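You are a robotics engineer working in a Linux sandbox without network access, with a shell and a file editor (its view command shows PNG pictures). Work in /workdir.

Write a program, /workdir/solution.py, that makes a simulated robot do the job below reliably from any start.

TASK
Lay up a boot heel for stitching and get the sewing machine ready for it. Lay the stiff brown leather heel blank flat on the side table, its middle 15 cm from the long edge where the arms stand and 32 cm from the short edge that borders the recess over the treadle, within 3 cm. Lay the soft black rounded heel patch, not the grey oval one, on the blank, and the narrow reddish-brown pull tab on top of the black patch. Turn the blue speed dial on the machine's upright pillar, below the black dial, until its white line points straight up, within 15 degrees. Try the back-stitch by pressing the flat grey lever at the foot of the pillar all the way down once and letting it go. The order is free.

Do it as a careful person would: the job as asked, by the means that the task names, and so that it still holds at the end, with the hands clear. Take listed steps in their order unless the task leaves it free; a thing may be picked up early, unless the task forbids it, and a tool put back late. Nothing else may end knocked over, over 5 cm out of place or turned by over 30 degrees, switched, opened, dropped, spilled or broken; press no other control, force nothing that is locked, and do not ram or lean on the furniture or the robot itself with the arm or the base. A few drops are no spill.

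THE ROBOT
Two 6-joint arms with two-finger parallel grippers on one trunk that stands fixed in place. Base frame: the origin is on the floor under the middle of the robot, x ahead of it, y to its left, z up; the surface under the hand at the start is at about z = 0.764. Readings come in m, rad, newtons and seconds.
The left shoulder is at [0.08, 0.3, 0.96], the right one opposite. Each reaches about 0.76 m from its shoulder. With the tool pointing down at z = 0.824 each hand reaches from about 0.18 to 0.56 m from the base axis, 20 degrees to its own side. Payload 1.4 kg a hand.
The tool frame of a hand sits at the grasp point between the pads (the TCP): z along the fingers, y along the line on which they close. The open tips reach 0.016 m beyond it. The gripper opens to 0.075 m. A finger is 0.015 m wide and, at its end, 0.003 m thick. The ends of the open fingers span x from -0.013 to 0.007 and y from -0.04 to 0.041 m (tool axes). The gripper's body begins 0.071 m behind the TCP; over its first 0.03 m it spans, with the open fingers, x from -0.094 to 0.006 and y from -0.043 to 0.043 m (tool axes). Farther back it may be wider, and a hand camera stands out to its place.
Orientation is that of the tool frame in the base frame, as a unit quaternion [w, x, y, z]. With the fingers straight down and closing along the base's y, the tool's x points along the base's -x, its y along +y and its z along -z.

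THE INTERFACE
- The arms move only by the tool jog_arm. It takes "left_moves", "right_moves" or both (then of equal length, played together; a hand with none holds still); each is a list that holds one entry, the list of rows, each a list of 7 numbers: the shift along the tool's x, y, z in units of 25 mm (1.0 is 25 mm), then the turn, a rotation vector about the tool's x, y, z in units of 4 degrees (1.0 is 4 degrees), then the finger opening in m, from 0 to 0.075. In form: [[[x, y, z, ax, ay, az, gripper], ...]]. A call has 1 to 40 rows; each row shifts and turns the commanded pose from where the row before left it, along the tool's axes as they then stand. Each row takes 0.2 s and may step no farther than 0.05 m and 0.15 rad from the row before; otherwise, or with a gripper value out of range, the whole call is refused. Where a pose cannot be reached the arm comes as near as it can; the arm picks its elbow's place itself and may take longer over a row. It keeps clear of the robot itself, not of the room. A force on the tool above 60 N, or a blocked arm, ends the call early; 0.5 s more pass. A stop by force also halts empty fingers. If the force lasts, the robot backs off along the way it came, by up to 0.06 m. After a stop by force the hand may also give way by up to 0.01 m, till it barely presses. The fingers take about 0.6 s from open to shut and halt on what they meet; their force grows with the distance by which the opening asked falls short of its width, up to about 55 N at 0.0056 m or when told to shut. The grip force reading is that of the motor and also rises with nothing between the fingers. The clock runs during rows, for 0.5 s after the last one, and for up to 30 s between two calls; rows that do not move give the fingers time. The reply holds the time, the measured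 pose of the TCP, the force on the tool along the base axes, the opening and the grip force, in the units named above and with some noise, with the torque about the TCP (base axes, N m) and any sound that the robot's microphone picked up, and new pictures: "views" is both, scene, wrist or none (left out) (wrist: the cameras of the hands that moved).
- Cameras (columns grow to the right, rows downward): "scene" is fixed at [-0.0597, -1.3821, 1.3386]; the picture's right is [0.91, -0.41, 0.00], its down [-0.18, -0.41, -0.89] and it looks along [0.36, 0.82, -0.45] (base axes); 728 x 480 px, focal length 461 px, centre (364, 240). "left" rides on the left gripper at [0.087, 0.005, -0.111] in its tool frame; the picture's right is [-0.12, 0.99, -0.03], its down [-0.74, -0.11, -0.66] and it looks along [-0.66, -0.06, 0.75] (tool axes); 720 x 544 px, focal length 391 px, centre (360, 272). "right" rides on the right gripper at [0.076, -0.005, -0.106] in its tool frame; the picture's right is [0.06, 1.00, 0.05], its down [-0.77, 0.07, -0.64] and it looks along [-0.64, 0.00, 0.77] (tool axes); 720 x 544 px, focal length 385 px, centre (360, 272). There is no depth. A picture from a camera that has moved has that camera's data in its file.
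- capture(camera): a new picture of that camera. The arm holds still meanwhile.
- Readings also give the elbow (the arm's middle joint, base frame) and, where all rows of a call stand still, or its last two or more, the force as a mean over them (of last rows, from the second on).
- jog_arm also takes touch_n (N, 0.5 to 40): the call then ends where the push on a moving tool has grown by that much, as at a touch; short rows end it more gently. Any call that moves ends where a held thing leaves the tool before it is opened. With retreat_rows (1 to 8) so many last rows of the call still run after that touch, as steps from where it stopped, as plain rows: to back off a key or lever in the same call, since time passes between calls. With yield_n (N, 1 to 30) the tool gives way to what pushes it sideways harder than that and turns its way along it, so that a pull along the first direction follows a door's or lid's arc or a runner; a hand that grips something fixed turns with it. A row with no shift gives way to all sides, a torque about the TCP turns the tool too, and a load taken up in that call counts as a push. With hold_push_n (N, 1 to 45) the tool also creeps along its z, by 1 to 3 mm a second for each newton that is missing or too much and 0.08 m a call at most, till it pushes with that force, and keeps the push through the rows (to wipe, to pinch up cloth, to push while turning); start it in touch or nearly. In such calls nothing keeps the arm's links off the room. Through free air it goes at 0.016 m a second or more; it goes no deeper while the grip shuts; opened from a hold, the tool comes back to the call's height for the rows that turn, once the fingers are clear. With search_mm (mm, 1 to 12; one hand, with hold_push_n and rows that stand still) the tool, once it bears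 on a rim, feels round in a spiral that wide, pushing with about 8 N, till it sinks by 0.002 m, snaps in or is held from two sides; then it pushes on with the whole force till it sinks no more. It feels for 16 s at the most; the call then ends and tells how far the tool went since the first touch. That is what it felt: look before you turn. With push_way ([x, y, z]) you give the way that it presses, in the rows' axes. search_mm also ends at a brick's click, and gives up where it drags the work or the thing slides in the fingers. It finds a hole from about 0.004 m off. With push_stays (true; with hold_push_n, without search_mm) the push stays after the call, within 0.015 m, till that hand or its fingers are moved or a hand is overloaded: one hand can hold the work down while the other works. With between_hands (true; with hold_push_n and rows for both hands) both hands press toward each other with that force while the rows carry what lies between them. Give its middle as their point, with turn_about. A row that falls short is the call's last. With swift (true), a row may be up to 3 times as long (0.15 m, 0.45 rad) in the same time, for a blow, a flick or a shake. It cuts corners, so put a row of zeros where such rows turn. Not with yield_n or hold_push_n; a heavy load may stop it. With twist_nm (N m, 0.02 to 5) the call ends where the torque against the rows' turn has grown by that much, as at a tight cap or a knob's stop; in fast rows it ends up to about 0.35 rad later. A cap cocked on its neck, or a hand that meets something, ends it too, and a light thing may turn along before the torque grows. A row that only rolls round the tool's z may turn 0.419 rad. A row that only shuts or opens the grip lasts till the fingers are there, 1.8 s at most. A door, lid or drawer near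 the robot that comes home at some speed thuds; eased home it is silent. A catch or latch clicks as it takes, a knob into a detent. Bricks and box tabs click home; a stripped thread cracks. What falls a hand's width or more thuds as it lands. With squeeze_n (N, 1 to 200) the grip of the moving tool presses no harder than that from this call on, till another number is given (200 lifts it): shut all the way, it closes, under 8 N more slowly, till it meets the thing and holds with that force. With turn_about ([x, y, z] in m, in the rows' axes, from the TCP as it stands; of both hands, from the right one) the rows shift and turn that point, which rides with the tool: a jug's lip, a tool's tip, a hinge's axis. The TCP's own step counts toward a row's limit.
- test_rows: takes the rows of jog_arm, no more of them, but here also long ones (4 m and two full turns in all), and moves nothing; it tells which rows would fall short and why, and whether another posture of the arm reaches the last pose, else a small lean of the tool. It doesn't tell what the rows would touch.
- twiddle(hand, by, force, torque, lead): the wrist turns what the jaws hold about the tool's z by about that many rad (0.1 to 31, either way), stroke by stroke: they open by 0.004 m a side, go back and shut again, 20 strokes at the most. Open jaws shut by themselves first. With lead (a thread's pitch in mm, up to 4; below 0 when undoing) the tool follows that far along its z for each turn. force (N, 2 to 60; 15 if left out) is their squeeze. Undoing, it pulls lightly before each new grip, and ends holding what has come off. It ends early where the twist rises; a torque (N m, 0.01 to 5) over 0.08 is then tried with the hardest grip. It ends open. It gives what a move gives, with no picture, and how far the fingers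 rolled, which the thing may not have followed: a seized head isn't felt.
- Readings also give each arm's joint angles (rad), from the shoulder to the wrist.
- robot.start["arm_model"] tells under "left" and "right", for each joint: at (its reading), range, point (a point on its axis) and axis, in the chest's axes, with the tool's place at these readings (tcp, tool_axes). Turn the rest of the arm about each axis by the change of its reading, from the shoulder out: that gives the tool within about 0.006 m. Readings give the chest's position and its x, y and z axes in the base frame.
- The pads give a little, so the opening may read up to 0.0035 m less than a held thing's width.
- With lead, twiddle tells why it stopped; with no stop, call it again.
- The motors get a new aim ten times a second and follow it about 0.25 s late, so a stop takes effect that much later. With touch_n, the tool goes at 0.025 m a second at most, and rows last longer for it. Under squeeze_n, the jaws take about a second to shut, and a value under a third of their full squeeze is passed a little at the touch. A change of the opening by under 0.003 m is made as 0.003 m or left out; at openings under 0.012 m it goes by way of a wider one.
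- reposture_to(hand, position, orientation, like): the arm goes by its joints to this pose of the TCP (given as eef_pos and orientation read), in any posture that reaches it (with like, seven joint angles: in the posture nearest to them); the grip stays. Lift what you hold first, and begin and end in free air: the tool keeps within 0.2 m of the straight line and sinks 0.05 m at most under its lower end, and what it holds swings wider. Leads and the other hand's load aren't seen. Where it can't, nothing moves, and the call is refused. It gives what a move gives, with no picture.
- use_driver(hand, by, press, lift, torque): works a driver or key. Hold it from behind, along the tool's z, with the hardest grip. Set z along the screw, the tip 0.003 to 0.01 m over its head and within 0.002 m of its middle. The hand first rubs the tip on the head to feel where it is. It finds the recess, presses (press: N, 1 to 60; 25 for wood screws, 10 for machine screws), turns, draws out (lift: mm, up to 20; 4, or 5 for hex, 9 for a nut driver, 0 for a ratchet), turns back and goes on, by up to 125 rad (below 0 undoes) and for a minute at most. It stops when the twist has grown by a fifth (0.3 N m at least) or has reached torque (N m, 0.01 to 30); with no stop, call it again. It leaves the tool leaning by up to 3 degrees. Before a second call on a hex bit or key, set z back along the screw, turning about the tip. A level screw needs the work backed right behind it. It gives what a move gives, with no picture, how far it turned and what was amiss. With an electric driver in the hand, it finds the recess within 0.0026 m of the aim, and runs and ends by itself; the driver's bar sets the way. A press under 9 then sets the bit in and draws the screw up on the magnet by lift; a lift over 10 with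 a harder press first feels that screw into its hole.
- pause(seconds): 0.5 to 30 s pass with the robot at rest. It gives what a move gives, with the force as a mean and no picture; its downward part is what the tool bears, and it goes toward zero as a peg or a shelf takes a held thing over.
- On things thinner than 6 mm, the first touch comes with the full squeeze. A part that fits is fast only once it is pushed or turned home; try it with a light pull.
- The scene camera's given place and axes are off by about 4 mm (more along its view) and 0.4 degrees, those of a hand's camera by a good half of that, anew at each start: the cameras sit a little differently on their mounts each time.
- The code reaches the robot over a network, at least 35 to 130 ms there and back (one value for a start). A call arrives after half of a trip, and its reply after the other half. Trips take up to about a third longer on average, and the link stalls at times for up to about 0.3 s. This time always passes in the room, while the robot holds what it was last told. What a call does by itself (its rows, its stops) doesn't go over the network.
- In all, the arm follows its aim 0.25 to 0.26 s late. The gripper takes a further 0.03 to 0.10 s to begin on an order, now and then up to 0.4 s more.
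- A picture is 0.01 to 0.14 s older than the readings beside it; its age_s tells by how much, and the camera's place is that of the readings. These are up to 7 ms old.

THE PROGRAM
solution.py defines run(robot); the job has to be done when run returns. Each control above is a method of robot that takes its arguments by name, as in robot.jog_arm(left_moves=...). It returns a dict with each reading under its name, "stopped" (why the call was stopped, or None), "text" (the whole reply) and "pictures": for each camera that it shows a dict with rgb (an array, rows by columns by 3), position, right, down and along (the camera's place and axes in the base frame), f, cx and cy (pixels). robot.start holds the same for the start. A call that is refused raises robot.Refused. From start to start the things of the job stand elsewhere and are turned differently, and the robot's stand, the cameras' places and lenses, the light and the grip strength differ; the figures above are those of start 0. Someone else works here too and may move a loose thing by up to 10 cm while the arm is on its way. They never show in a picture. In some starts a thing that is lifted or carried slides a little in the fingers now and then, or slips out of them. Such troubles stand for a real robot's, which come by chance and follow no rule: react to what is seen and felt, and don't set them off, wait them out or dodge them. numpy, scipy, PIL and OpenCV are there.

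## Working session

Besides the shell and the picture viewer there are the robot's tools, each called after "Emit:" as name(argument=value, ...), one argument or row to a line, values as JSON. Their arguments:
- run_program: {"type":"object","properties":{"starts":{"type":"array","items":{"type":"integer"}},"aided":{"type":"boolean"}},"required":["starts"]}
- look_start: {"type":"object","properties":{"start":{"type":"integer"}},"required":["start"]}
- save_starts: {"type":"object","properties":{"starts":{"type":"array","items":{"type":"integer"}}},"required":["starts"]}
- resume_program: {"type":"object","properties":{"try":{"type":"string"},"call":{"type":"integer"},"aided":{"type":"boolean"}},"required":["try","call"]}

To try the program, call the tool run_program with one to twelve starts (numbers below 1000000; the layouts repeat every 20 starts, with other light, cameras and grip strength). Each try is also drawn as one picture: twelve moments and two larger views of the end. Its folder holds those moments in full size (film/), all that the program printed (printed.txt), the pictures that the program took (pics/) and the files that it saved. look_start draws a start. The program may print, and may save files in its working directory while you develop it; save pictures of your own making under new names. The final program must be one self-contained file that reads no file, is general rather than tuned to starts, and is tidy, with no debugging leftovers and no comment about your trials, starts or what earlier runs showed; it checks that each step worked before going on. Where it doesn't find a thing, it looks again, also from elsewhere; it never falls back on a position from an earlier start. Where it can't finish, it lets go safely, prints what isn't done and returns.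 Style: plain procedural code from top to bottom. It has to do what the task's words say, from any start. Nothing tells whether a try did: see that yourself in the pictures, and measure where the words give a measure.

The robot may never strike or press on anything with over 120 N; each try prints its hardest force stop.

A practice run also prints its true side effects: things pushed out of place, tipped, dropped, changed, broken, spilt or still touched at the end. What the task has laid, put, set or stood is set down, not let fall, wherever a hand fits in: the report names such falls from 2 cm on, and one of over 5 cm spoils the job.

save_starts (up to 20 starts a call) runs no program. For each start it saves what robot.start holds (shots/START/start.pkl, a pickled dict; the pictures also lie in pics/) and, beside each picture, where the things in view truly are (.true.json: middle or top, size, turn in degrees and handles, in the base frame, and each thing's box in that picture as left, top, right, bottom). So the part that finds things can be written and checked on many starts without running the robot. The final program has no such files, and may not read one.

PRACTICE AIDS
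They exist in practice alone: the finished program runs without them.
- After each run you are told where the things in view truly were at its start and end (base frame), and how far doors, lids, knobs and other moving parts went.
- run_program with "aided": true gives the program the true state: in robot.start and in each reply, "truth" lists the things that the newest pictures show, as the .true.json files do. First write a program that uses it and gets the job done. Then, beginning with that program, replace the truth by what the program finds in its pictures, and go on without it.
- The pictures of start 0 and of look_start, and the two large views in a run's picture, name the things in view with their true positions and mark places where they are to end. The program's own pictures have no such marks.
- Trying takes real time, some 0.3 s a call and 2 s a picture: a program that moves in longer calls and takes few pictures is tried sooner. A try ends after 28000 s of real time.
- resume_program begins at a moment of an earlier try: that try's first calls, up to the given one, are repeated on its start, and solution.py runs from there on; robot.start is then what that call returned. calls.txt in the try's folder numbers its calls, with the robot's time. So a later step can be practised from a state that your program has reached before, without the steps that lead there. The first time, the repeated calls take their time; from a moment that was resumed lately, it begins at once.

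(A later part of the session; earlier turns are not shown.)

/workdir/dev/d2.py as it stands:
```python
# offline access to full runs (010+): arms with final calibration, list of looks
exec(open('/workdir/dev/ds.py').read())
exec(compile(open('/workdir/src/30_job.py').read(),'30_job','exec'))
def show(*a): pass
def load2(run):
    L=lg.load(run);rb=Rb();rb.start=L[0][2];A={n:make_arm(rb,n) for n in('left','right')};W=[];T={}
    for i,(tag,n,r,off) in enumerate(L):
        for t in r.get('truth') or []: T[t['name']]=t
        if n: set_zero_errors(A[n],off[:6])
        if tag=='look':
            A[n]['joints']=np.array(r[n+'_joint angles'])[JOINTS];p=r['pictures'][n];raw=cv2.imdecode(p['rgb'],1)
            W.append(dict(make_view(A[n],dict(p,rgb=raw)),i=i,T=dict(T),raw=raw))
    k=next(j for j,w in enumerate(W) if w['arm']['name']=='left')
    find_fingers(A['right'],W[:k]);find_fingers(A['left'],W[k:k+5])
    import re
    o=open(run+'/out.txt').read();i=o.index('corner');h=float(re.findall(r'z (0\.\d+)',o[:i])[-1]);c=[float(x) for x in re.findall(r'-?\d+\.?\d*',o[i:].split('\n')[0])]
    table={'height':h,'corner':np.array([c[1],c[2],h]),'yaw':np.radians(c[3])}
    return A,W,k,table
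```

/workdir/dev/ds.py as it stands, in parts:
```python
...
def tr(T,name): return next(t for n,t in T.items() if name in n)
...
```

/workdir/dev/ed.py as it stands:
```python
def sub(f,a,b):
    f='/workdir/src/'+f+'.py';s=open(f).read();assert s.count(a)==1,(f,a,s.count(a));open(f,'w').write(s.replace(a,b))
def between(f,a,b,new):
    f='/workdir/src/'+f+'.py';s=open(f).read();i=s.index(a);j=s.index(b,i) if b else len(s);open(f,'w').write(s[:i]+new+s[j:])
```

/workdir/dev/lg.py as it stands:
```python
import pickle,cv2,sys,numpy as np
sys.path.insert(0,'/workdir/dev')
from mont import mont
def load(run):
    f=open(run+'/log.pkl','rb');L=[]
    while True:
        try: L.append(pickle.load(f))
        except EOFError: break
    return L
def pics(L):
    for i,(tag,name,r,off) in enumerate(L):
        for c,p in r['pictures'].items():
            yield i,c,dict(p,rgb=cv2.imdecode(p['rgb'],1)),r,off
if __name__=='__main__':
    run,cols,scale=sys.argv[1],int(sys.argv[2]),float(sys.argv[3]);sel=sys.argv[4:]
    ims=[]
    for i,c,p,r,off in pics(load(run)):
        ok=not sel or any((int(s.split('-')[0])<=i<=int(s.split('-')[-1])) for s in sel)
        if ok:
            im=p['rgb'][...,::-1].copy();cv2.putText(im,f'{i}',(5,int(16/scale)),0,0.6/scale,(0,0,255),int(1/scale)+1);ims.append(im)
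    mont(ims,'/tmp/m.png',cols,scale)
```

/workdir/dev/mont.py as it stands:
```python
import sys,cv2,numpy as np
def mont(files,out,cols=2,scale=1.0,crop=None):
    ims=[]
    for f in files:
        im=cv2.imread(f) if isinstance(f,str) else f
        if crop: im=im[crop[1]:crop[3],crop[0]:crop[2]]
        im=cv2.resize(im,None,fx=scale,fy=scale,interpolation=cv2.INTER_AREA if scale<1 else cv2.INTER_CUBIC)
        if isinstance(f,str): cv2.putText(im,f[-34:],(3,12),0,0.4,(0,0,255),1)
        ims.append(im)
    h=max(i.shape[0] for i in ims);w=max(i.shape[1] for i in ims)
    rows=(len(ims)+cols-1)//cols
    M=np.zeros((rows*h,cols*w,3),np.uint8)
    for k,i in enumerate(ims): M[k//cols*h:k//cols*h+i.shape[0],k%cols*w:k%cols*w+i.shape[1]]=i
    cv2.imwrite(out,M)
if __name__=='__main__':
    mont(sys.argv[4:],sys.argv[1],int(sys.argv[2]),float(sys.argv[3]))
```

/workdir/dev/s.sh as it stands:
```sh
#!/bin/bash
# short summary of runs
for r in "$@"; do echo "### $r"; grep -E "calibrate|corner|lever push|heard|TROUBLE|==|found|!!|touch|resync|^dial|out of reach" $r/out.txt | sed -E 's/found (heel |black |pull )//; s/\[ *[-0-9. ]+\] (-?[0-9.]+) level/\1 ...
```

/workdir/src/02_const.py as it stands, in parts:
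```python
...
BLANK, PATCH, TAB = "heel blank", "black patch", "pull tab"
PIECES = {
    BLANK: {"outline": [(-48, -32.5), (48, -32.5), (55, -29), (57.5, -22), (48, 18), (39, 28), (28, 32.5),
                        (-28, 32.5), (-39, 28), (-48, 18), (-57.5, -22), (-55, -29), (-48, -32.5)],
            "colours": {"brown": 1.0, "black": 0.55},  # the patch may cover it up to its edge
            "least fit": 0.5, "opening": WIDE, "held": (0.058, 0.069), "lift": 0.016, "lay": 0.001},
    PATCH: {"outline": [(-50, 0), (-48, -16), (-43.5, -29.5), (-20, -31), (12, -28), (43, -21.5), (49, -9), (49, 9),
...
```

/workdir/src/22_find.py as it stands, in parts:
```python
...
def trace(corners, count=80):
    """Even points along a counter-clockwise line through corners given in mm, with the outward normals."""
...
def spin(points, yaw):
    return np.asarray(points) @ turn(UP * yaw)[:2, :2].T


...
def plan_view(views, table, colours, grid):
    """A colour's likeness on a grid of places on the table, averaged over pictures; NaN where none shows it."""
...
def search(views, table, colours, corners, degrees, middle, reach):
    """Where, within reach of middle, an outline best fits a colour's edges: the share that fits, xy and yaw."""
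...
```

```bash
cd /workdir && dev/s.sh runs/015* | sed -E 's/ lv [-0-9.]+//g' | cut -c1-900
```

```text
### runs/015_start301
cal 6, 6, 3 w.9;corner .70 .188 .156 7.0 goal .3759 -.1433; tab .82 -172.0 err . 3. ; patch .87 8.0 err -3. 1. ; blank .88 4.0 err -2. 1. 6.0;cal 10, 10, 6, 2 w4.3;cal 9, 10, 6, 2 w4.1;cal 9, 9, 6, 2 w2.7;D54.2;D51.2;D-1.4;L0:-1.3(3.9N);lever push 1.5 travel -.6 -3.9243 -1.3076 -2.5, -.6, 4.7;L3:-1.2(6.2N);L5:.2(7.6N);L8:8.2(13.2N);L12:20.1(15.5N);L16:31.3(20.7N); !! 67 heard: thud;L20:43.2(28.1N);L25:44.5(32.0N)
== 0 heel blank -> .3759 -.1433 None right lean 9; blank .97 6.2 err -2.2 2.3 6.0;touch -1.1;!! INJECT heel blank 55 mm 17 deg;TROUBLE injected; blank 1.03 24.0 err . -.4 24.0
== 1 heel blank -> .3759 -.1433 None right lean 6; blank .98 24.4 err -2. 2. 24.0;touch -1.4; blank .99 6.9 err -.7 .6 7.0
== 2 black patch -> .3763 -.1434 heel blank right lean 30; patch .72 5.8 err -4.4 .3 ;touch .5;!! INJECT black patch 48 mm -4 deg;TROUBLE injected; not blank .43 .3796 -.1429 4; patch .99 2.5 err . .1 ; not blank .47 .3756 -.1429 8; not blank .30 .5496 -.2189 -172; view out of reach (0.28, -.09, .99, 0, 0, 0); view out of reach (0.38, -.19, .88, 90, 28, -24); blank .67 8.0 err -1. 2. 7.0
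== 3 black patch -> .376 -.142 heel blank right lean 9; patch .98 2.9 err -1.8 1.7 ;touch 1.6;TROUBLE the black patch is not in the fingers; not blank .47 .3838 -.1515 16; patch .99 3.3 err .2 -.1 ; not blank .50 .3798 -.1515 20; not blank .31 .5518 -.1795 4; view out of reach (0.28, -.09, .99, 0, 0, 0); view out of reach (0.38, -.19, .88, 90, 28, -24); blank .71 16.0 err . 1. 18.0
== 4 black patch -> .382 -.152 heel blank right lean 9; patch .98 3.6 err -.9 1.5 ;touch 1.1; blank .77 34.2 err -1.3 .3 34.0; blank .66 34.2 err -1.9 .5 34.0; patch .89 17.3 err -1.8 -.3 
== 5 heel blank -> .3759 -.1433 None right lean 3; blank .63 34.6 err -2.9 2.1 34.0;touch -.3; !! 187 stopped in row 5 (right hand): the held thing left the tool; the commanded pose is now the measured one;TROUBLE the right arm stopped: stopped in row 5 (right hand): the held thing left the tool; the commanded pose is now the measured one;#190 resync p=.3294 .4204 .9497 dp= .4 -.9 -. dr= .1 -. .1 F= .8 .2 -.2 gap=.0746 gf=.1;#191 resync p= .378 -.1544 .8569 dp= .5 1.1 -.1 dr= . -.2 -. F=3.1 2.5 .3 gap=.0746 gf=.1; blank .71 33.6 err -.6 -.2 34.0; patch .91 12.6 err -1.2 -.2 
== 6 pull tab -> .3788 -.1472 black patch right lean 24; tab .92 -174.0 err .6 .5 ;touch -.4;!! INJECT pull tab 40 mm -8 deg;TROUBLE injected; not blank .48 .381 -.1478 32; not patch .48 .383 -.1458 16; tab .86 -175.1 err .9 .8 ; blank .53 33.4 err -1.3 1.9 34.0; patch .59 13.3 err -1.4 2.4 
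== 7 pull tab -> .3786 -.1446 black patch right lean 9; tab .85 -175.0 err .4 .7 ;touch 5.7; patch .63 4.5 err -2.3 1.7 ; blank .59 33.0 err -.8 -. 34.0; patch .70 4.0 err -1.9 .4 ; tab .84 -165.4 err -2.7 .3 ;
### runs/015_start315
cal 4, 4, 2 w3.0;corner .58 .158 .19 -7.0 goal .2679 -.1459; tab .91 -8.0 err -1. -1. ; patch .83 -8.0 err . -3. ; blank .68 -8.0 err . 4. -5.0;cal 5, 7, 2, 2 w2.9;D55.3;D54.1;D-.2;L0:27.3(2.2N); !! 61 heard: thud;lever push 1.5 travel 40.3 1.1504 -.6793 -.4, 1.0, 4.2;L3:41.0(4.2N);L5:41.9(8.1N);L8:42.4(9.9N)
== 0 heel blank -> .2679 -.1459 None right lean -18; blank .93 -5.6 err -1.6 1.2 -5.0;touch -.9;!! INJECT heel blank 136 mm -14 deg;TROUBLE injected; blank .83 -20.9 err -1.7 .9 -20.0
== 1 heel blank -> .2679 -.1459 None right lean -18; blank .98 -21.1 err -1.2 1.6 -20.0;touch -1.2; blank .82 -7.2 err -2.3 -.3 -6.0
== 2 black patch -> .4164 -.0029 None right lean 18; patch .92 -5.8 err .1 1.4 ;touch -1.2; patch 1.01 -7.2 err 1.7 -.3 
== 3 black patch -> .2667 -.1473 heel blank right lean -3; patch .99 -7.0 err 1.1 -.1 ;touch -1.7;!! INJECT black patch 37 mm -0 deg;TROUBLE injected; not blank .31 .2661 -.1474 -8; patch .78 -7.4 err -2. -.5 ; not blank .44 .2641 -.1474 -8; not blank .30 .4341 -.2534 176; not blank .49 .268 -.144 -8; not blank .48 .268 -.144 -8;TROUBLE the heel blank is nowhere to be seen
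== 0 black patch -> .2667 -.1473 heel blank right lean -12; patch .93 -7.2 err -2.8 .9 ;touch -.6; blank .53 -6.3 err -1.7 -.4 -5.0; not blank .49 .2624 -.1531 -8; patch .66 -9.5 err 2.4 .1 ; blank .54 -5.0 err -4. .8 -5.0
== 1 heel blank -> .2679 -.1459 None right lean -18; blank .56 -5.7 err -2.2 -.2 -5.0;touch -.2; blank .59 -7.1 err -.4 -1.6 -6.0; patch .68 -31.8 err 1.6 -.7 
== 2 black patch -> .2686 -.1536 heel blank right lean -18; patch .84 -31.5 err -1.6 1.2 ;touch 5.1; blank .55 -6.5 err -3.4 .6 -6.0; blank .59 -7.0 err -2.1 -.6 -6.0; patch .68 -6.5 err .3 .9 
== 3 pull tab -> .2653 -.1531 black patch right lean -3; tab .83 -6.0 err -1.8 -2.3 ;touch -1.2;!! INJECT pull tab 38 mm 21 deg;TROUBLE injected; not blank .43 .3144 -.149 16; not patch .28 .2644 -.139 -160; tab .86 -162.9 err 6.5 1. ; not blank .44 .2864 -.157 16; not patch .38 .2624 -.153 -8; not blank .31 .3124 -.149 20; not patch .09 .2644 -.157 -136; not blank .34 .294 -.148 168; not blank .34 .268 -.144 -8;TROUBLE the heel blank is nowhere to be seen;
### runs/015_start324
cal 6, 4, 2 w2.2;corner .55 .142 .188 -1.0 goal .2864 -.1346; tab .87 -180.0 err -2. 2. ; patch .91 .0 err -3. 2. ; blank .90 .0 err -3. 3. .0;cal 9, 7, 4, 2 w2.5;D56.6;D54.4;D-.6;L0:3.8(2.7N);lever push 1.5 travel 20.0 .2659 -.1275 -.2, -.3, 4.4; !! 63 heard: thud;L3:35.3(7.1N);L5:35.9(9.2N);L8:36.2(12.2N)
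== 0 heel blank -> .2864 -.1346 None left lean 3; blank .90 .7 err -.9 -1.9 .0;touch -1.9;!! INJECT heel blank 203 mm -17 deg;TROUBLE injected; blank .65 -18.0 err -3.2 3.8 -18.0
== 1 heel blank -> .2864 -.1346 None right lean 3; blank .69 -18.2 err -2.4 1.5 -18.0;touch -2.6; blank .75 -1.3 err -2.9 .5 -1.0
== 2 black patch -> .4192 .0231 None right lean 21; patch .77 1.0 err -3.9 4.3 ;touch -.5; patch .88 -1.2 err -2.3 2.5 
== 3 black patch -> .2841 -.1375 heel blank right lean 0; patch .96 -1.1 err -3. 1.8 ;touch -.3;!! INJECT black patch 40 mm -6 deg;TROUBLE injected; not blank .28 .2855 -.1378 0; patch .79 -7.3 err -2.5 -.5 ; not blank .39 .2815 -.1378 0; not blank .23 .4495 -.2278 -180; blank .53 -4.0 err -3. 4. -1.0
== 4 black patch -> .284 -.134 heel blank right lean -9; patch .96 -6.9 err -3.2 1.5 ;touch .8; not blank .16 .27 -.146 -92; blank .56 15.0 err -2. -.2 14.0; patch .82 -10.5 err -2.2 .9 ; blank .80 14.3 err -2.4 -.5 14.0
== 5 black patch -> .2656 -.1715 heel blank right lean -9; patch .95 -10.5 err -2.5 1.4 ;touch 2.3;TROUBLE the black patch is not in the fingers; patch .84 -22.5 err -3.7 .1 ; blank .79 12.8 err -2.2 -.8 13.0
== 6 black patch -> .2638 -.1618 heel blank right lean -9; patch .96 -22.7 err -3.3 1.7 ;touch -1.5; blank .65 13.1 err -1.9 -.2 13.0; blank .57 13.0 err -2.5 -.2 13.0; patch .75 13.7 err -2. .3 
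== 7 heel blank -> .2864 -.1346 None right lean -18; blank .66 13.4 err -3. .8 13.0;touch 1.1; blank .54 -1.5 err -2. . -2.0; patch .77 -.8 err -1.8 -.4 
== 8 pull tab -> .2862 -.1344 black patch right lean 3; tab .83 -179.6 err .5 .2 ;touch -1.0;!! INJECT pull tab 33 mm -15 deg;TROUBLE injected; not blank .44 .3243 -.1372 -4; not patch .39 .2883 -.1332 0; tab .66 -17.1 err -6.5 .8 ; not blank .43 .2843 -.1332 0; not patch .49 .2863 -.1332 -4; not blank .26 .3203 -.1632 160; not patch .14 .2983 -.1492 52; blank .51 .0 err -5. 3. -2.0; not patch .32 .666 -.31 36; not patch .34 .284 -.13 4;TROUBLE the black patch is nowhere to be seen
== 0 pull tab -> .2862 -.1344 black patch right lean -9; tab .78 -16.5 err -5.6 2.1 ;touch .1; not patch .19 .2722 -.1304 8; not blank .47 .3209 -.1321 0; not patch .46 .2849 -.1281 -12; tab .73 -15.6 err -6.2 2.3 ; not blank .49 .2829 -.1321 0; patch .55 -11.0 err -3.8 .5 ; not blank .29 .3249 -.1341 0; blank .55 -4.0 err -4. 4. -3.0
== 1 pull tab -> .2792 -.1275 black patch right lean -9; tab .76 -15.4 err -5.2 2.8 ;touch -1.1; not patch .08 .2932 -.1415 -172; not blank .47 .3295 -.1234 0; not patch .43 .2795 -.1194 -16; tab .71 -11.4 err 3.5 .4 ; blank .52 .9 err -4.3 .6 .0; patch .50 -17.6 err -5.3 1.1 
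== 2 pull tab -> .2767 -.1199 black patch right lean -9; tab .70 -11.9 err 9.1 -1.5 ;touch -2.2; not patch .10 .2627 -.1219 128; not blank .46 .2829 -.1089 -4; not patch .26 .2769 -.1149 -20; tab .66 -7.4 err 13.4 2.4 ; blank .53 2.0 err -4.5 1.1 6.0; not patch .32 .2709 -.1129 148; not patch .05 .2769 -.1249 -136; not patch .34 .272 -.11 -20; not patch .31 .47 -.418 92;TROUBLE the black patch is nowhere to be seen;
```

```bash
cd /workdir && cat > dev/crop.py <<'E'
# crops of the looks after the machine part: dev/crop.py RUN first last [cols]
import sys;sys.path.insert(0,'/workdir/dev')
import lg,cv2,numpy as np
from mont import mont
run=sys.argv[1];cols=int(sys.argv[2]);ims=[];ids=[]
for i,c,p,r,off in lg.pics(lg.load(run)):
    ids.append(i)
    if any(int(s.split('-')[0])<=i<=int(s.split('-')[-1]) for s in sys.argv[3:]):
        im=p['rgb'][40:480,160:600,::-1].copy();cv2.putText(im,f'{i}',(5,30),0,1,(0,0,255),2);ims.append(im)
print(ids[18:])
if ims: mont(ims,'/tmp/m.png',cols,min(1,1400/440/cols))
E
for s in 315 324 301; do python3 dev/crop.py runs/015_start$s 4; done
```

```text
[34, 42, 44, 72, 84, 86, 99, 101, 117, 119, 130, 132, 134, 136, 138, 140, 142, 144, 146, 148, 150, 152, 154, 156, 158, 160, 162, 164, 166, 168, 170, 176, 184, 195, 197, 199, 212, 214, 221, 231, 233, 244, 246, 248, 250, 252, 254, 256, 258, 260, 262, 264, 266, 268, 270, 272, 274, 276, 278, 280, 282, 284]
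[34, 42, 44, 73, 85, 87, 100, 102, 118, 120, 131, 133, 135, 137, 139, 141, 143, 145, 147, 149, 151, 153, 155, 163, 174, 176, 178, 186, 188, 190, 198, 208, 210, 222, 224, 235, 237, 239, 241, 243, 245, 247, 249, 251, 253, 255, 257, 259, 261, 263, 265, 267, 269, 271, 273, 275, 277, 279, 281, 283, 285, 287, 289, 291, 293, 299, 306, 315, 317, 319, 321, 323, 325, 327, 329, 331, 333, 335, 337, 339, 346, 355, 357, 359, 366, 375, 377, 379, 381, 383, 385, 387, 389, 391, 393, 395, 397, 399, 401, 403, 405, 407, 409, 411, 413, 415]
[34, 42, 44, 77, 88, 90, 102, 104, 115, 117, 119, 121, 123, 125, 127, 129, 131, 133, 135, 143, 145, 147, 149, 151, 153, 155, 157, 159, 161, 163, 170, 180, 182, 193, 195, 206, 208, 210, 217, 225]
```

```bash
cd /workdir
python3 - <<'E'
import sys;sys.path.insert(0,'/workdir/dev')
import lg,cv2,numpy as np
from mont import mont
ims=[]
for run,ids in (('315',(130,176,195,212,231,244)),('324',(131,174,208,235,315)),('301',(115,143,180,225))):
    for i,c,p,r,off in lg.pics(lg.load('runs/015_start'+run)):
        if i in ids:
            im=p['rgb'][60:440,170:550,::-1].copy();cv2.putText(im,f'{run}:{i}',(5,25),0,.8,(0,0,255),2);ims.append(im)
mont(ims,'/tmp/m.png',5,.75)
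E
```

```text
(no output)
```

View /tmp/m.png

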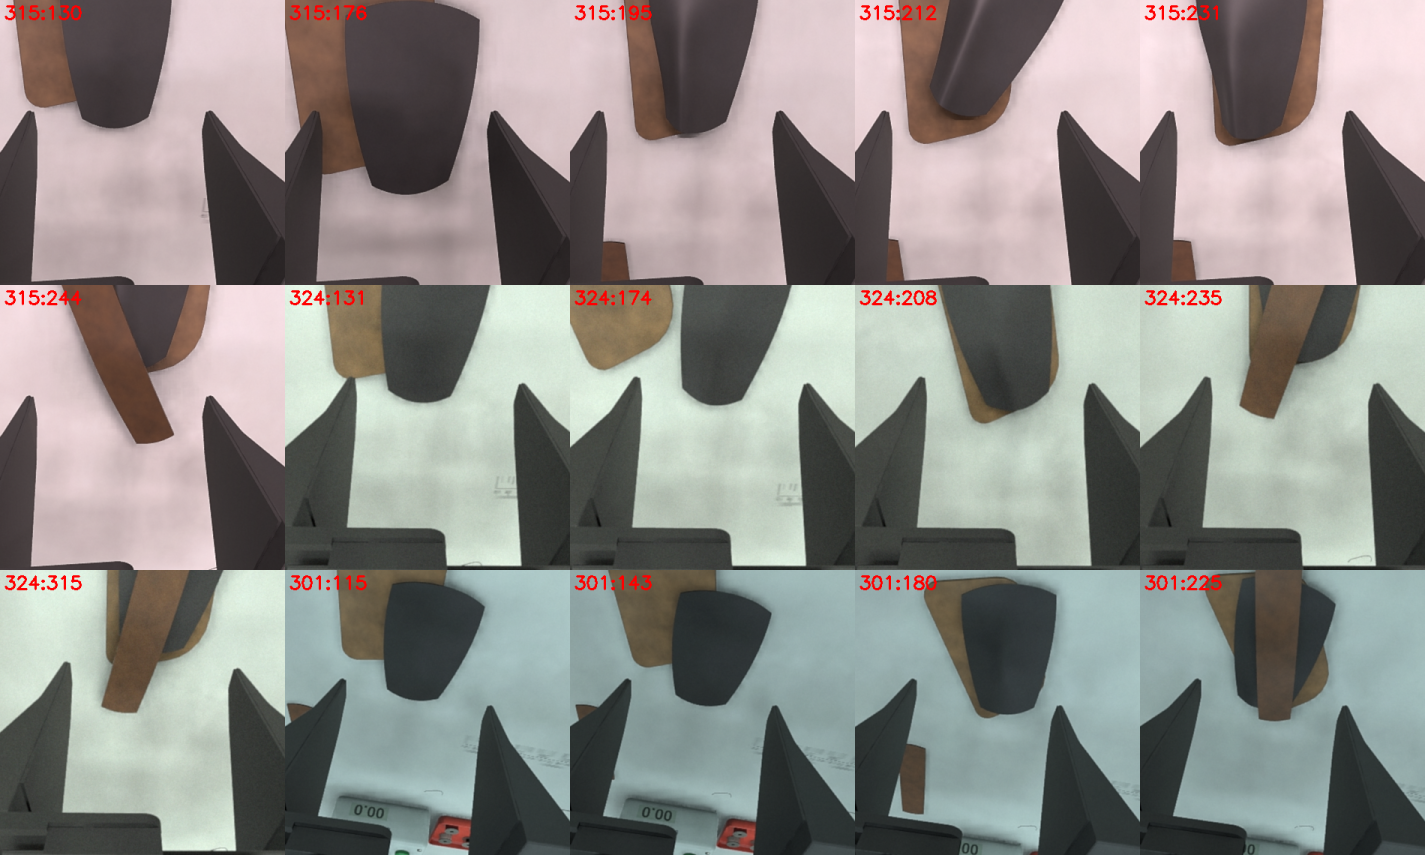

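```bash
cd /workdir && for r in runs/01[2345]*; do echo -n "${r: -3} "; grep -E "^== |grip p.*dp" $r/out.txt | sed -E 's/^== [0-9]+ [a-z]+ ([a-z]+).*/\1/; s/.*dp=\[(.*)\] dr.*F=\[.* ([-0-9.]+) *\] gap=0\.([0-9]+) gf=(.*)/(\1) F\2 g\3 \4;/; s/ +/ /g' | tr '\n' ' '; echo; done; cat > /tmp/a.py <<'E'
import sys;sys.path.insert(0,'/workdir/dev')
import lg
for run in ('315','324'):
    last={}
    for i,(tag,n,r,off) in enumerate(lg.load('runs/015_start'+run)):
        for t in r.get('truth') or []:
            if t['name'] in('black heel patch','brown pull tab') and last.get(t['name'])!=t['top_z']:
                last[t['name']]=t['top_z'];print(f"{i}:{t['name'][-3:]} {t['top_z']}",end='; ')
    print()
E
python3 /tmp/a.py
```

```text
202 blank (-4. 2. 0.) F7.2 g064 17.9; patch (-6.1 3.6 -0.2) F6.2 g0089 26.1; tab (-5.4 3.1 -0.9) F5.9 g01 28.0; 
204 blank (0.8 0.9 0.1) F7.4 g0642 16.6; patch ( 0.2 1.1 -0.7) F6.1 g0086 21.3; patch ( 0.5 0.4 -0.2) F5.6 g0078 36.2; tab (-0.3 0.2 0.2) F6.5 g0104 21.9; 
108 blank (1.6 1.2 0. ) F5.9 g0643 16.5; patch (-0.6 -1.4 0.5) F6.8 g0108 2.1; tab (-0.6 1. -0.8) F5.6 g0101 26.3; 
113 blank ( 0.6 -0.7 0.3) F7.4 g0645 16.0; patch (-1.4 0.9 -0. ) F6.8 g0095 6.8; tab (-1.4 0.5 -0.1) F5.6 g0105 16.0; 
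216 blank (-0.2 -0.7 -0.1) F7.9 g0645 16.0; patch ( 0.6 2.2 -0.1) F7. g0089 15.2; tab ( 0.9 0.5 -0. ) F6.5 g01 24.3; 
303 blank ( 0.5 -0.6 0.3) F7.9 g0643 16.7; patch (-1.5 1.1 -1. ) F6.6 g0091 12.4; tab (-2.2 0.7 -0.1) F8.1 g0101 19.0; 
305 blank ( 0.5 1.6 -0.2) F6.8 g0641 16.2; patch (-0.8 0.4 -0.7) F5.2 g0087 27.6; tab ( 0.2 -0.3 0.6) F6.8 g01 23.1; 
306 blank ( 0.6 -0.1 0. ) F7.1 g0645 15.5; patch (-2.5 1.3 -0.9) F5.8 g0088 22.9; patch (-0.4 -0.8 -0.4) F5.8 g0086 19.3; tab (-0.2 0. 0.1) F6.7 g0104 20.6; 
314 blank ( 0.6 -0. -0.1) F7.6 g0643 18.6; patch (-0.9 1.6 0.5) F6.6 g0086 29.0; tab (-3.3 1. 0.1) F7.4 g0102 21.0; 
315 blank ( 0.1 -1.4 0.6) F6.8 g0644 16.6; patch (-0.3 0.3 0.2) F7.1 g0083 36.3; patch ( 1.5 -1.2 0.2) F5.4 g0083 20.5; tab ( 1.1 -0.9 -0.4) F7.8 g0104 20.4; 
317 blank blank (-0.3 1.2 0. ) F7.2 g0643 16.5; patch (-1.3 -0.7 -0.5) F6. g0086 19.0; tab (-2. 0.6 -0.5) F6.3 g0105 16.9; 
301 blank (-0.3 0.9 -0.1) F7.6 g0642 16.4; blank (-0.6 -0.3 -0.3) F7.3 g0642 15.9; patch (-0.3 -0.3 -0.5) F6.4 g0134 5.8; patch ( 0.6 -4.2 -0.6) F7.4 g0315 7.1; patch (-0.6 -0.7 1.5) F7.5 g0084 21.2; blank (-2.3 2.1 1.1) F7.6 g0645 15.8; tab (-2.3 -0.5 0.7) F7.4 g0099 24.2; tab ( 0.6 1.8 -0.3) F8.6 g0125 11.5; 
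315 blank ( 0.3 -0.4 0.4) F7.4 g0644 17.0; blank (-0.1 -2.5 0. ) F8.4 g0644 15.6; patch (-0.3 -0.2 0.4) F7.3 g0085 22.6; patch ( 1.1 -0.6 -0.1) F6.3 g0077 31.9; patch (-1.5 2.9 -0.1) F8.6 g0032 21.8; blank (-0.7 1.8 0.3) F8.3 g0659 16.4; patch (-5.6 -1.1 0. ) F8.8 g0076 29.2; tab ( 1.7 -1.9 0.1) F4.8 g0103 23.9; 
324 blank ( 2.2 0.4 -0.2) F5.1 g0641 16.5; blank ( 0. 0.3 -0.1) F7.4 g0644 16.8; patch (-0.4 1.3 -0.5) F6.2 g009 17.8; patch ( 0.2 1.6 -0.5) F3.8 g0078 35.2; patch (-4.2 2.8 0.6) F8. g0076 37.1; patch (-4.7 -2.5 0.2) F8.5 g0 41.9; patch (-0.2 -2.6 -0.3) F8.8 g0146 6.0; blank ( 0.4 0.4 -0.1) F7.4 g0644 16.5; tab (0.1 2.2 0. ) F6.5 g0101 24.5; tab (-0.1 3. 1.3) F8.2 g0143 16.3; tab (0.1 4.2 0.9) F7.3 g0078 25.1; tab (-0.7 3.4 0.5) F6.9 g0048 23.3; 
0:tch 0.764; 0:tab 0.764; 105:tch 0.791; 106:tch 0.803; 108:tch 0.799; 109:tch 0.797; 110:tch 0.793; 111:tch 0.786; 112:tch 0.765; 123:tch 0.793; 124:tch 0.804; 125:tch 0.809; 126:tch 0.769; 181:tch 0.8; 182:tch 0.814; 185:tch 0.809; 186:tch 0.808; 187:tch 0.804; 188:tch 0.783; 204:tch 0.806; 205:tch 0.828; 206:tch 0.829; 207:tch 0.812; 208:tch 0.784; 218:tch 0.794; 219:tch 0.809; 222:tch 0.803; 223:tch 0.799; 224:tch 0.796; 225:tch 0.783; 237:tab 0.774; 238:tab 0.796; 239:tab 0.798; 240:tch 0.78; 240:tab 0.788; 241:tab 0.787; 
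0:tch 0.764; 0:tab 0.764; 106:tch 0.79; 107:tch 0.8; 108:tch 0.802; 109:tch 0.797; 110:tch 0.794; 111:tch 0.791; 112:tch 0.785; 113:tch 0.765; 124:tch 0.792; 125:tch 0.805; 126:tch 0.809; 127:tch 0.769; 160:tch 0.795; 161:tch 0.808; 162:tch 0.809; 165:tch 0.8; 166:tch 0.795; 167:tch 0.79; 168:tch 0.772; 169:tch 0.771; 170:tch 0.77; 183:tch 0.769; 184:tch 0.77; 195:tch 0.794; 196:tch 0.809; 197:tch 0.811; 199:tch 0.802; 200:tch 0.799; 201:tch 0.796; 202:tch 0.792; 203:tch 0.775; 215:tch 0.788; 216:tch 0.789; 217:tch 0.776; 218:tch 0.775; 228:tab 0.774; 229:tab 0.797; 230:tab 0.798; 231:tch 0.774; 231:tab 0.776; 301:tch 0.77; 301:tab 0.772; 303:tch 0.782; 303:tab 0.791; 304:tch 0.807; 304:tab 0.816; 307:tch 0.808; 307:tab 0.817; 308:tch 0.787; 308:tab 0.796; 309:tch 0.775; 309:tab 0.788; 310:tch 0.774; 310:tab 0.777; 341:tch 0.773; 341:tab 0.776; 343:tch 0.79; 343:tab 0.798; 344:tch 0.815; 344:tab 0.823; 345:tch 0.813; 345:tab 0.825; 347:tch 0.814; 348:tch 0.796; 348:tab 0.807; 349:tch 0.795; 349:tab 0.802; 350:tch 0.781; 350:tab 0.786; 361:tch 0.78; 361:tab 0.783; 362:tch 0.779; 362:tab 0.782; 363:tch 0.79; 363:tab 0.804; 364:tch 0.814; 364:tab 0.829; 365:tab 0.83; 367:tch 0.815; 367:tab 0.831; 368:tch 0.794; 368:tab 0.81; 369:tch 0.793; 369:tab 0.803; 370:tch 0.782; 370:tab 0.788; 
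```

```bash
cd /workdir
python3 - <<'E'
exec(open('/workdir/dev/ed.py').read())
between('22_find','def search','def refine','''def search(views, table, colours, corners, degrees, middle, reach, overlying=()):
    """Where, within reach of middle, an outline best fits a colour's edges: the share that fits, xy and yaw.

    Where it runs under one of the overlying outlines, it counts as fitting in part.
    """
    cell = 0.002
    line, normals = trace(corners)
    half = int(np.linalg.norm(line, axis=1).max() / cell) + 1
    counts = np.int32(np.broadcast_to(reach, 2) / cell) + half
    grid = middle + cell * np.dstack(np.meshgrid(*[np.arange(-count, count + 1) for count in counts]))
    hidden = np.zeros(grid.shape[:2], np.float32)
    for outline in overlying:
        cv2.fillPoly(hidden, [np.int32(np.round((outline - grid[0, 0]) / cell))], 1)
    plan = cv2.GaussianBlur(np.maximum(plan_view(views, table, colours, grid), hidden), (5, 5), 1.5)
    hidden = cv2.dilate(hidden, np.ones((3, 3)))
    edges = [np.float32(np.nan_to_num(slope)) * -3.8 for slope in np.gradient(plan)[::-1]]  # a sharp edge gives 1
    layers = [edge * (1 - hidden) for edge in edges] + [0.4 * hidden]
    best = (0.0, np.array(middle), 0.0)
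    for yaw in np.radians(degrees):
        cells = tuple(np.int32(np.round(spin(line, yaw) / cell) + half).T[::-1])
        fit = 0
        for layer, part in zip(layers, [*spin(normals, yaw).T, 1]):
            kernel = np.zeros((2 * half + 1, 2 * half + 1), np.float32)
            np.add.at(kernel, cells, part / len(line))
            fit = fit + cv2.filter2D(layer, -1, kernel)[half:-half, half:-half]
        if fit.max() > best[0]:
            best = (fit.max(), grid[half:-half, half:-half].reshape(-1, 2)[fit.argmax()], yaw)
    return best


''')
E
cat > /tmp/b.py <<'E'
exec(open('/workdir/dev/d2.py').read())
TN={BLANK:'blank',PATCH:'black heel',TAB:'pull tab'}
D=[]
for run,ids in (('015_start315',(130,132,195,212,231,244,246)),('015_start324',(131,133,174,208,235,237,315,355)),('015_start301',(115,143,180,206,225)),('014_start315',(-1,-4)),('014_start306',(-1,-4)),('012_start204',(-1,-4)),('013_start108',(-1,-4))):
    A,W,k,table=load2('runs/'+run)
    for i in ids: D.append((run[-3:],[w for w in W if w['i']==i][0] if i>0 else W[i],table))
for r,w,t in D: w['arm']={k:v for k,v in w['arm'].items() if k not in('robot','reply')}
pickle.dump(D,open('/tmp/D.pkl','wb'))
E
python3 /tmp/b.py; cat > /tmp/a.py <<'E'
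exec(open('/workdir/dev/d2.py').read())
TN={BLANK:'blank',PATCH:'black heel',TAB:'pull tab'}
for r,w,table in pickle.load(open('/tmp/D.pkl','rb')):
    c={n:np.array(tr(w['T'],TN[n])['centre'][:2]) for n in TN};over=[];s=f"{r}:{w['i']}"
    for n in (TAB,PATCH,BLANK):
        if np.linalg.norm(c[n]-c[BLANK])>.09: continue
        p=PIECES[n];s+=' | '+n[-5:]
        for col,o in ((p['colours'],()),)+((({'brown':1} if n==BLANK else p['colours'],over),) if over else ()):
            f,xy,y=search([w],table,col,p['outline'],range(-180,180,4),c[BLANK],0.12,o);s+=' %.2f(%.0f)'%(f,np.linalg.norm(xy-c[n])*1000)
        over=over+[xy+spin(trace(p['outline'])[0],y)]
    print(s)
E
time python3 /tmp/a.py
```

```text
315:130 | patch 0.80(1) | blank 0.31(2) 0.43(2)
315:132 | patch 0.90(3) | blank 0.42(6) 0.54(6)
315:195 | patch 0.68(1) | blank 0.50(0) 0.57(0)
315:212 | patch 0.69(1) | blank 0.59(2) 0.68(2)
315:231 | patch 0.67(1) | blank 0.58(2) 0.61(2)
315:244 | l tab 0.85(7) | patch 0.28(14) 0.42(14) | blank 0.43(44) 0.43(14)
315:246 | l tab 0.89(4) | patch 0.38(3) 0.50(4) | blank 0.44(20) 0.52(2)
324:131 | patch 0.79(1) | blank 0.26(33) 0.39(20)
324:133 | patch 0.88(5) | blank 0.39(6) 0.51(4)
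324:174 | patch 0.82(1) | blank 0.56(2) 0.55(2)
324:208 | patch 0.75(2) | blank 0.58(2) 0.60(0)
324:235 | l tab 0.65(2) | patch 0.39(2) 0.47(2) | blank 0.44(34) 0.51(3)
324:237 | l tab 0.69(4) | patch 0.49(0) 0.57(0) | blank 0.43(4) 0.51(0)
324:315 | l tab 0.74(2) | patch 0.47(1) 0.54(1) | blank 0.46(3) 0.56(3)
324:355 | l tab 0.71(9) | patch 0.43(4) 0.49(4) | blank 0.48(42) 0.58(4)
301:115 | patch 0.97(2) | blank 0.42(0) 0.52(3)
301:143 | patch 0.99(2) | blank 0.46(0) 0.55(0)
301:180 | patch 0.88(2) | blank 0.65(2) 0.73(0)
301:206 | l tab 0.87(1) | patch 0.47(4) 0.60(4) | blank 0.47(0) 0.56(2)
301:225 | l tab 0.84(1) | patch 0.70(2) 0.80(2) | blank 0.59(0) 0.69(0)
315:137 | l tab 0.71(3) | patch 0.64(1) 0.73(1) | blank 0.54(2) 0.62(2)
315:120 | patch 0.76(1) | blank 0.60(0) 0.66(0)
306:136 | l tab 0.79(1) | patch 0.72(2) 0.80(2) | blank 0.60(2) 0.64(2)
306:119 | patch 0.94(2) | blank 0.71(2) 0.71(2)
204:138 | l tab 0.75(1) | patch 0.66(1) 0.77(3) | blank 0.56(2) 0.64(2)
204:120 | patch 0.79(1) | blank 0.63(2) 0.66(2)
108:117 | l tab 0.75(1) | patch 0.68(1) 0.78(1) | blank 0.57(2) 0.62(0)
108:100 | patch 0.92(1) | blank 0.68(0) 0.66(0)
real	0m51.533s
user	0m50.616s
sys	0m0.695s
```

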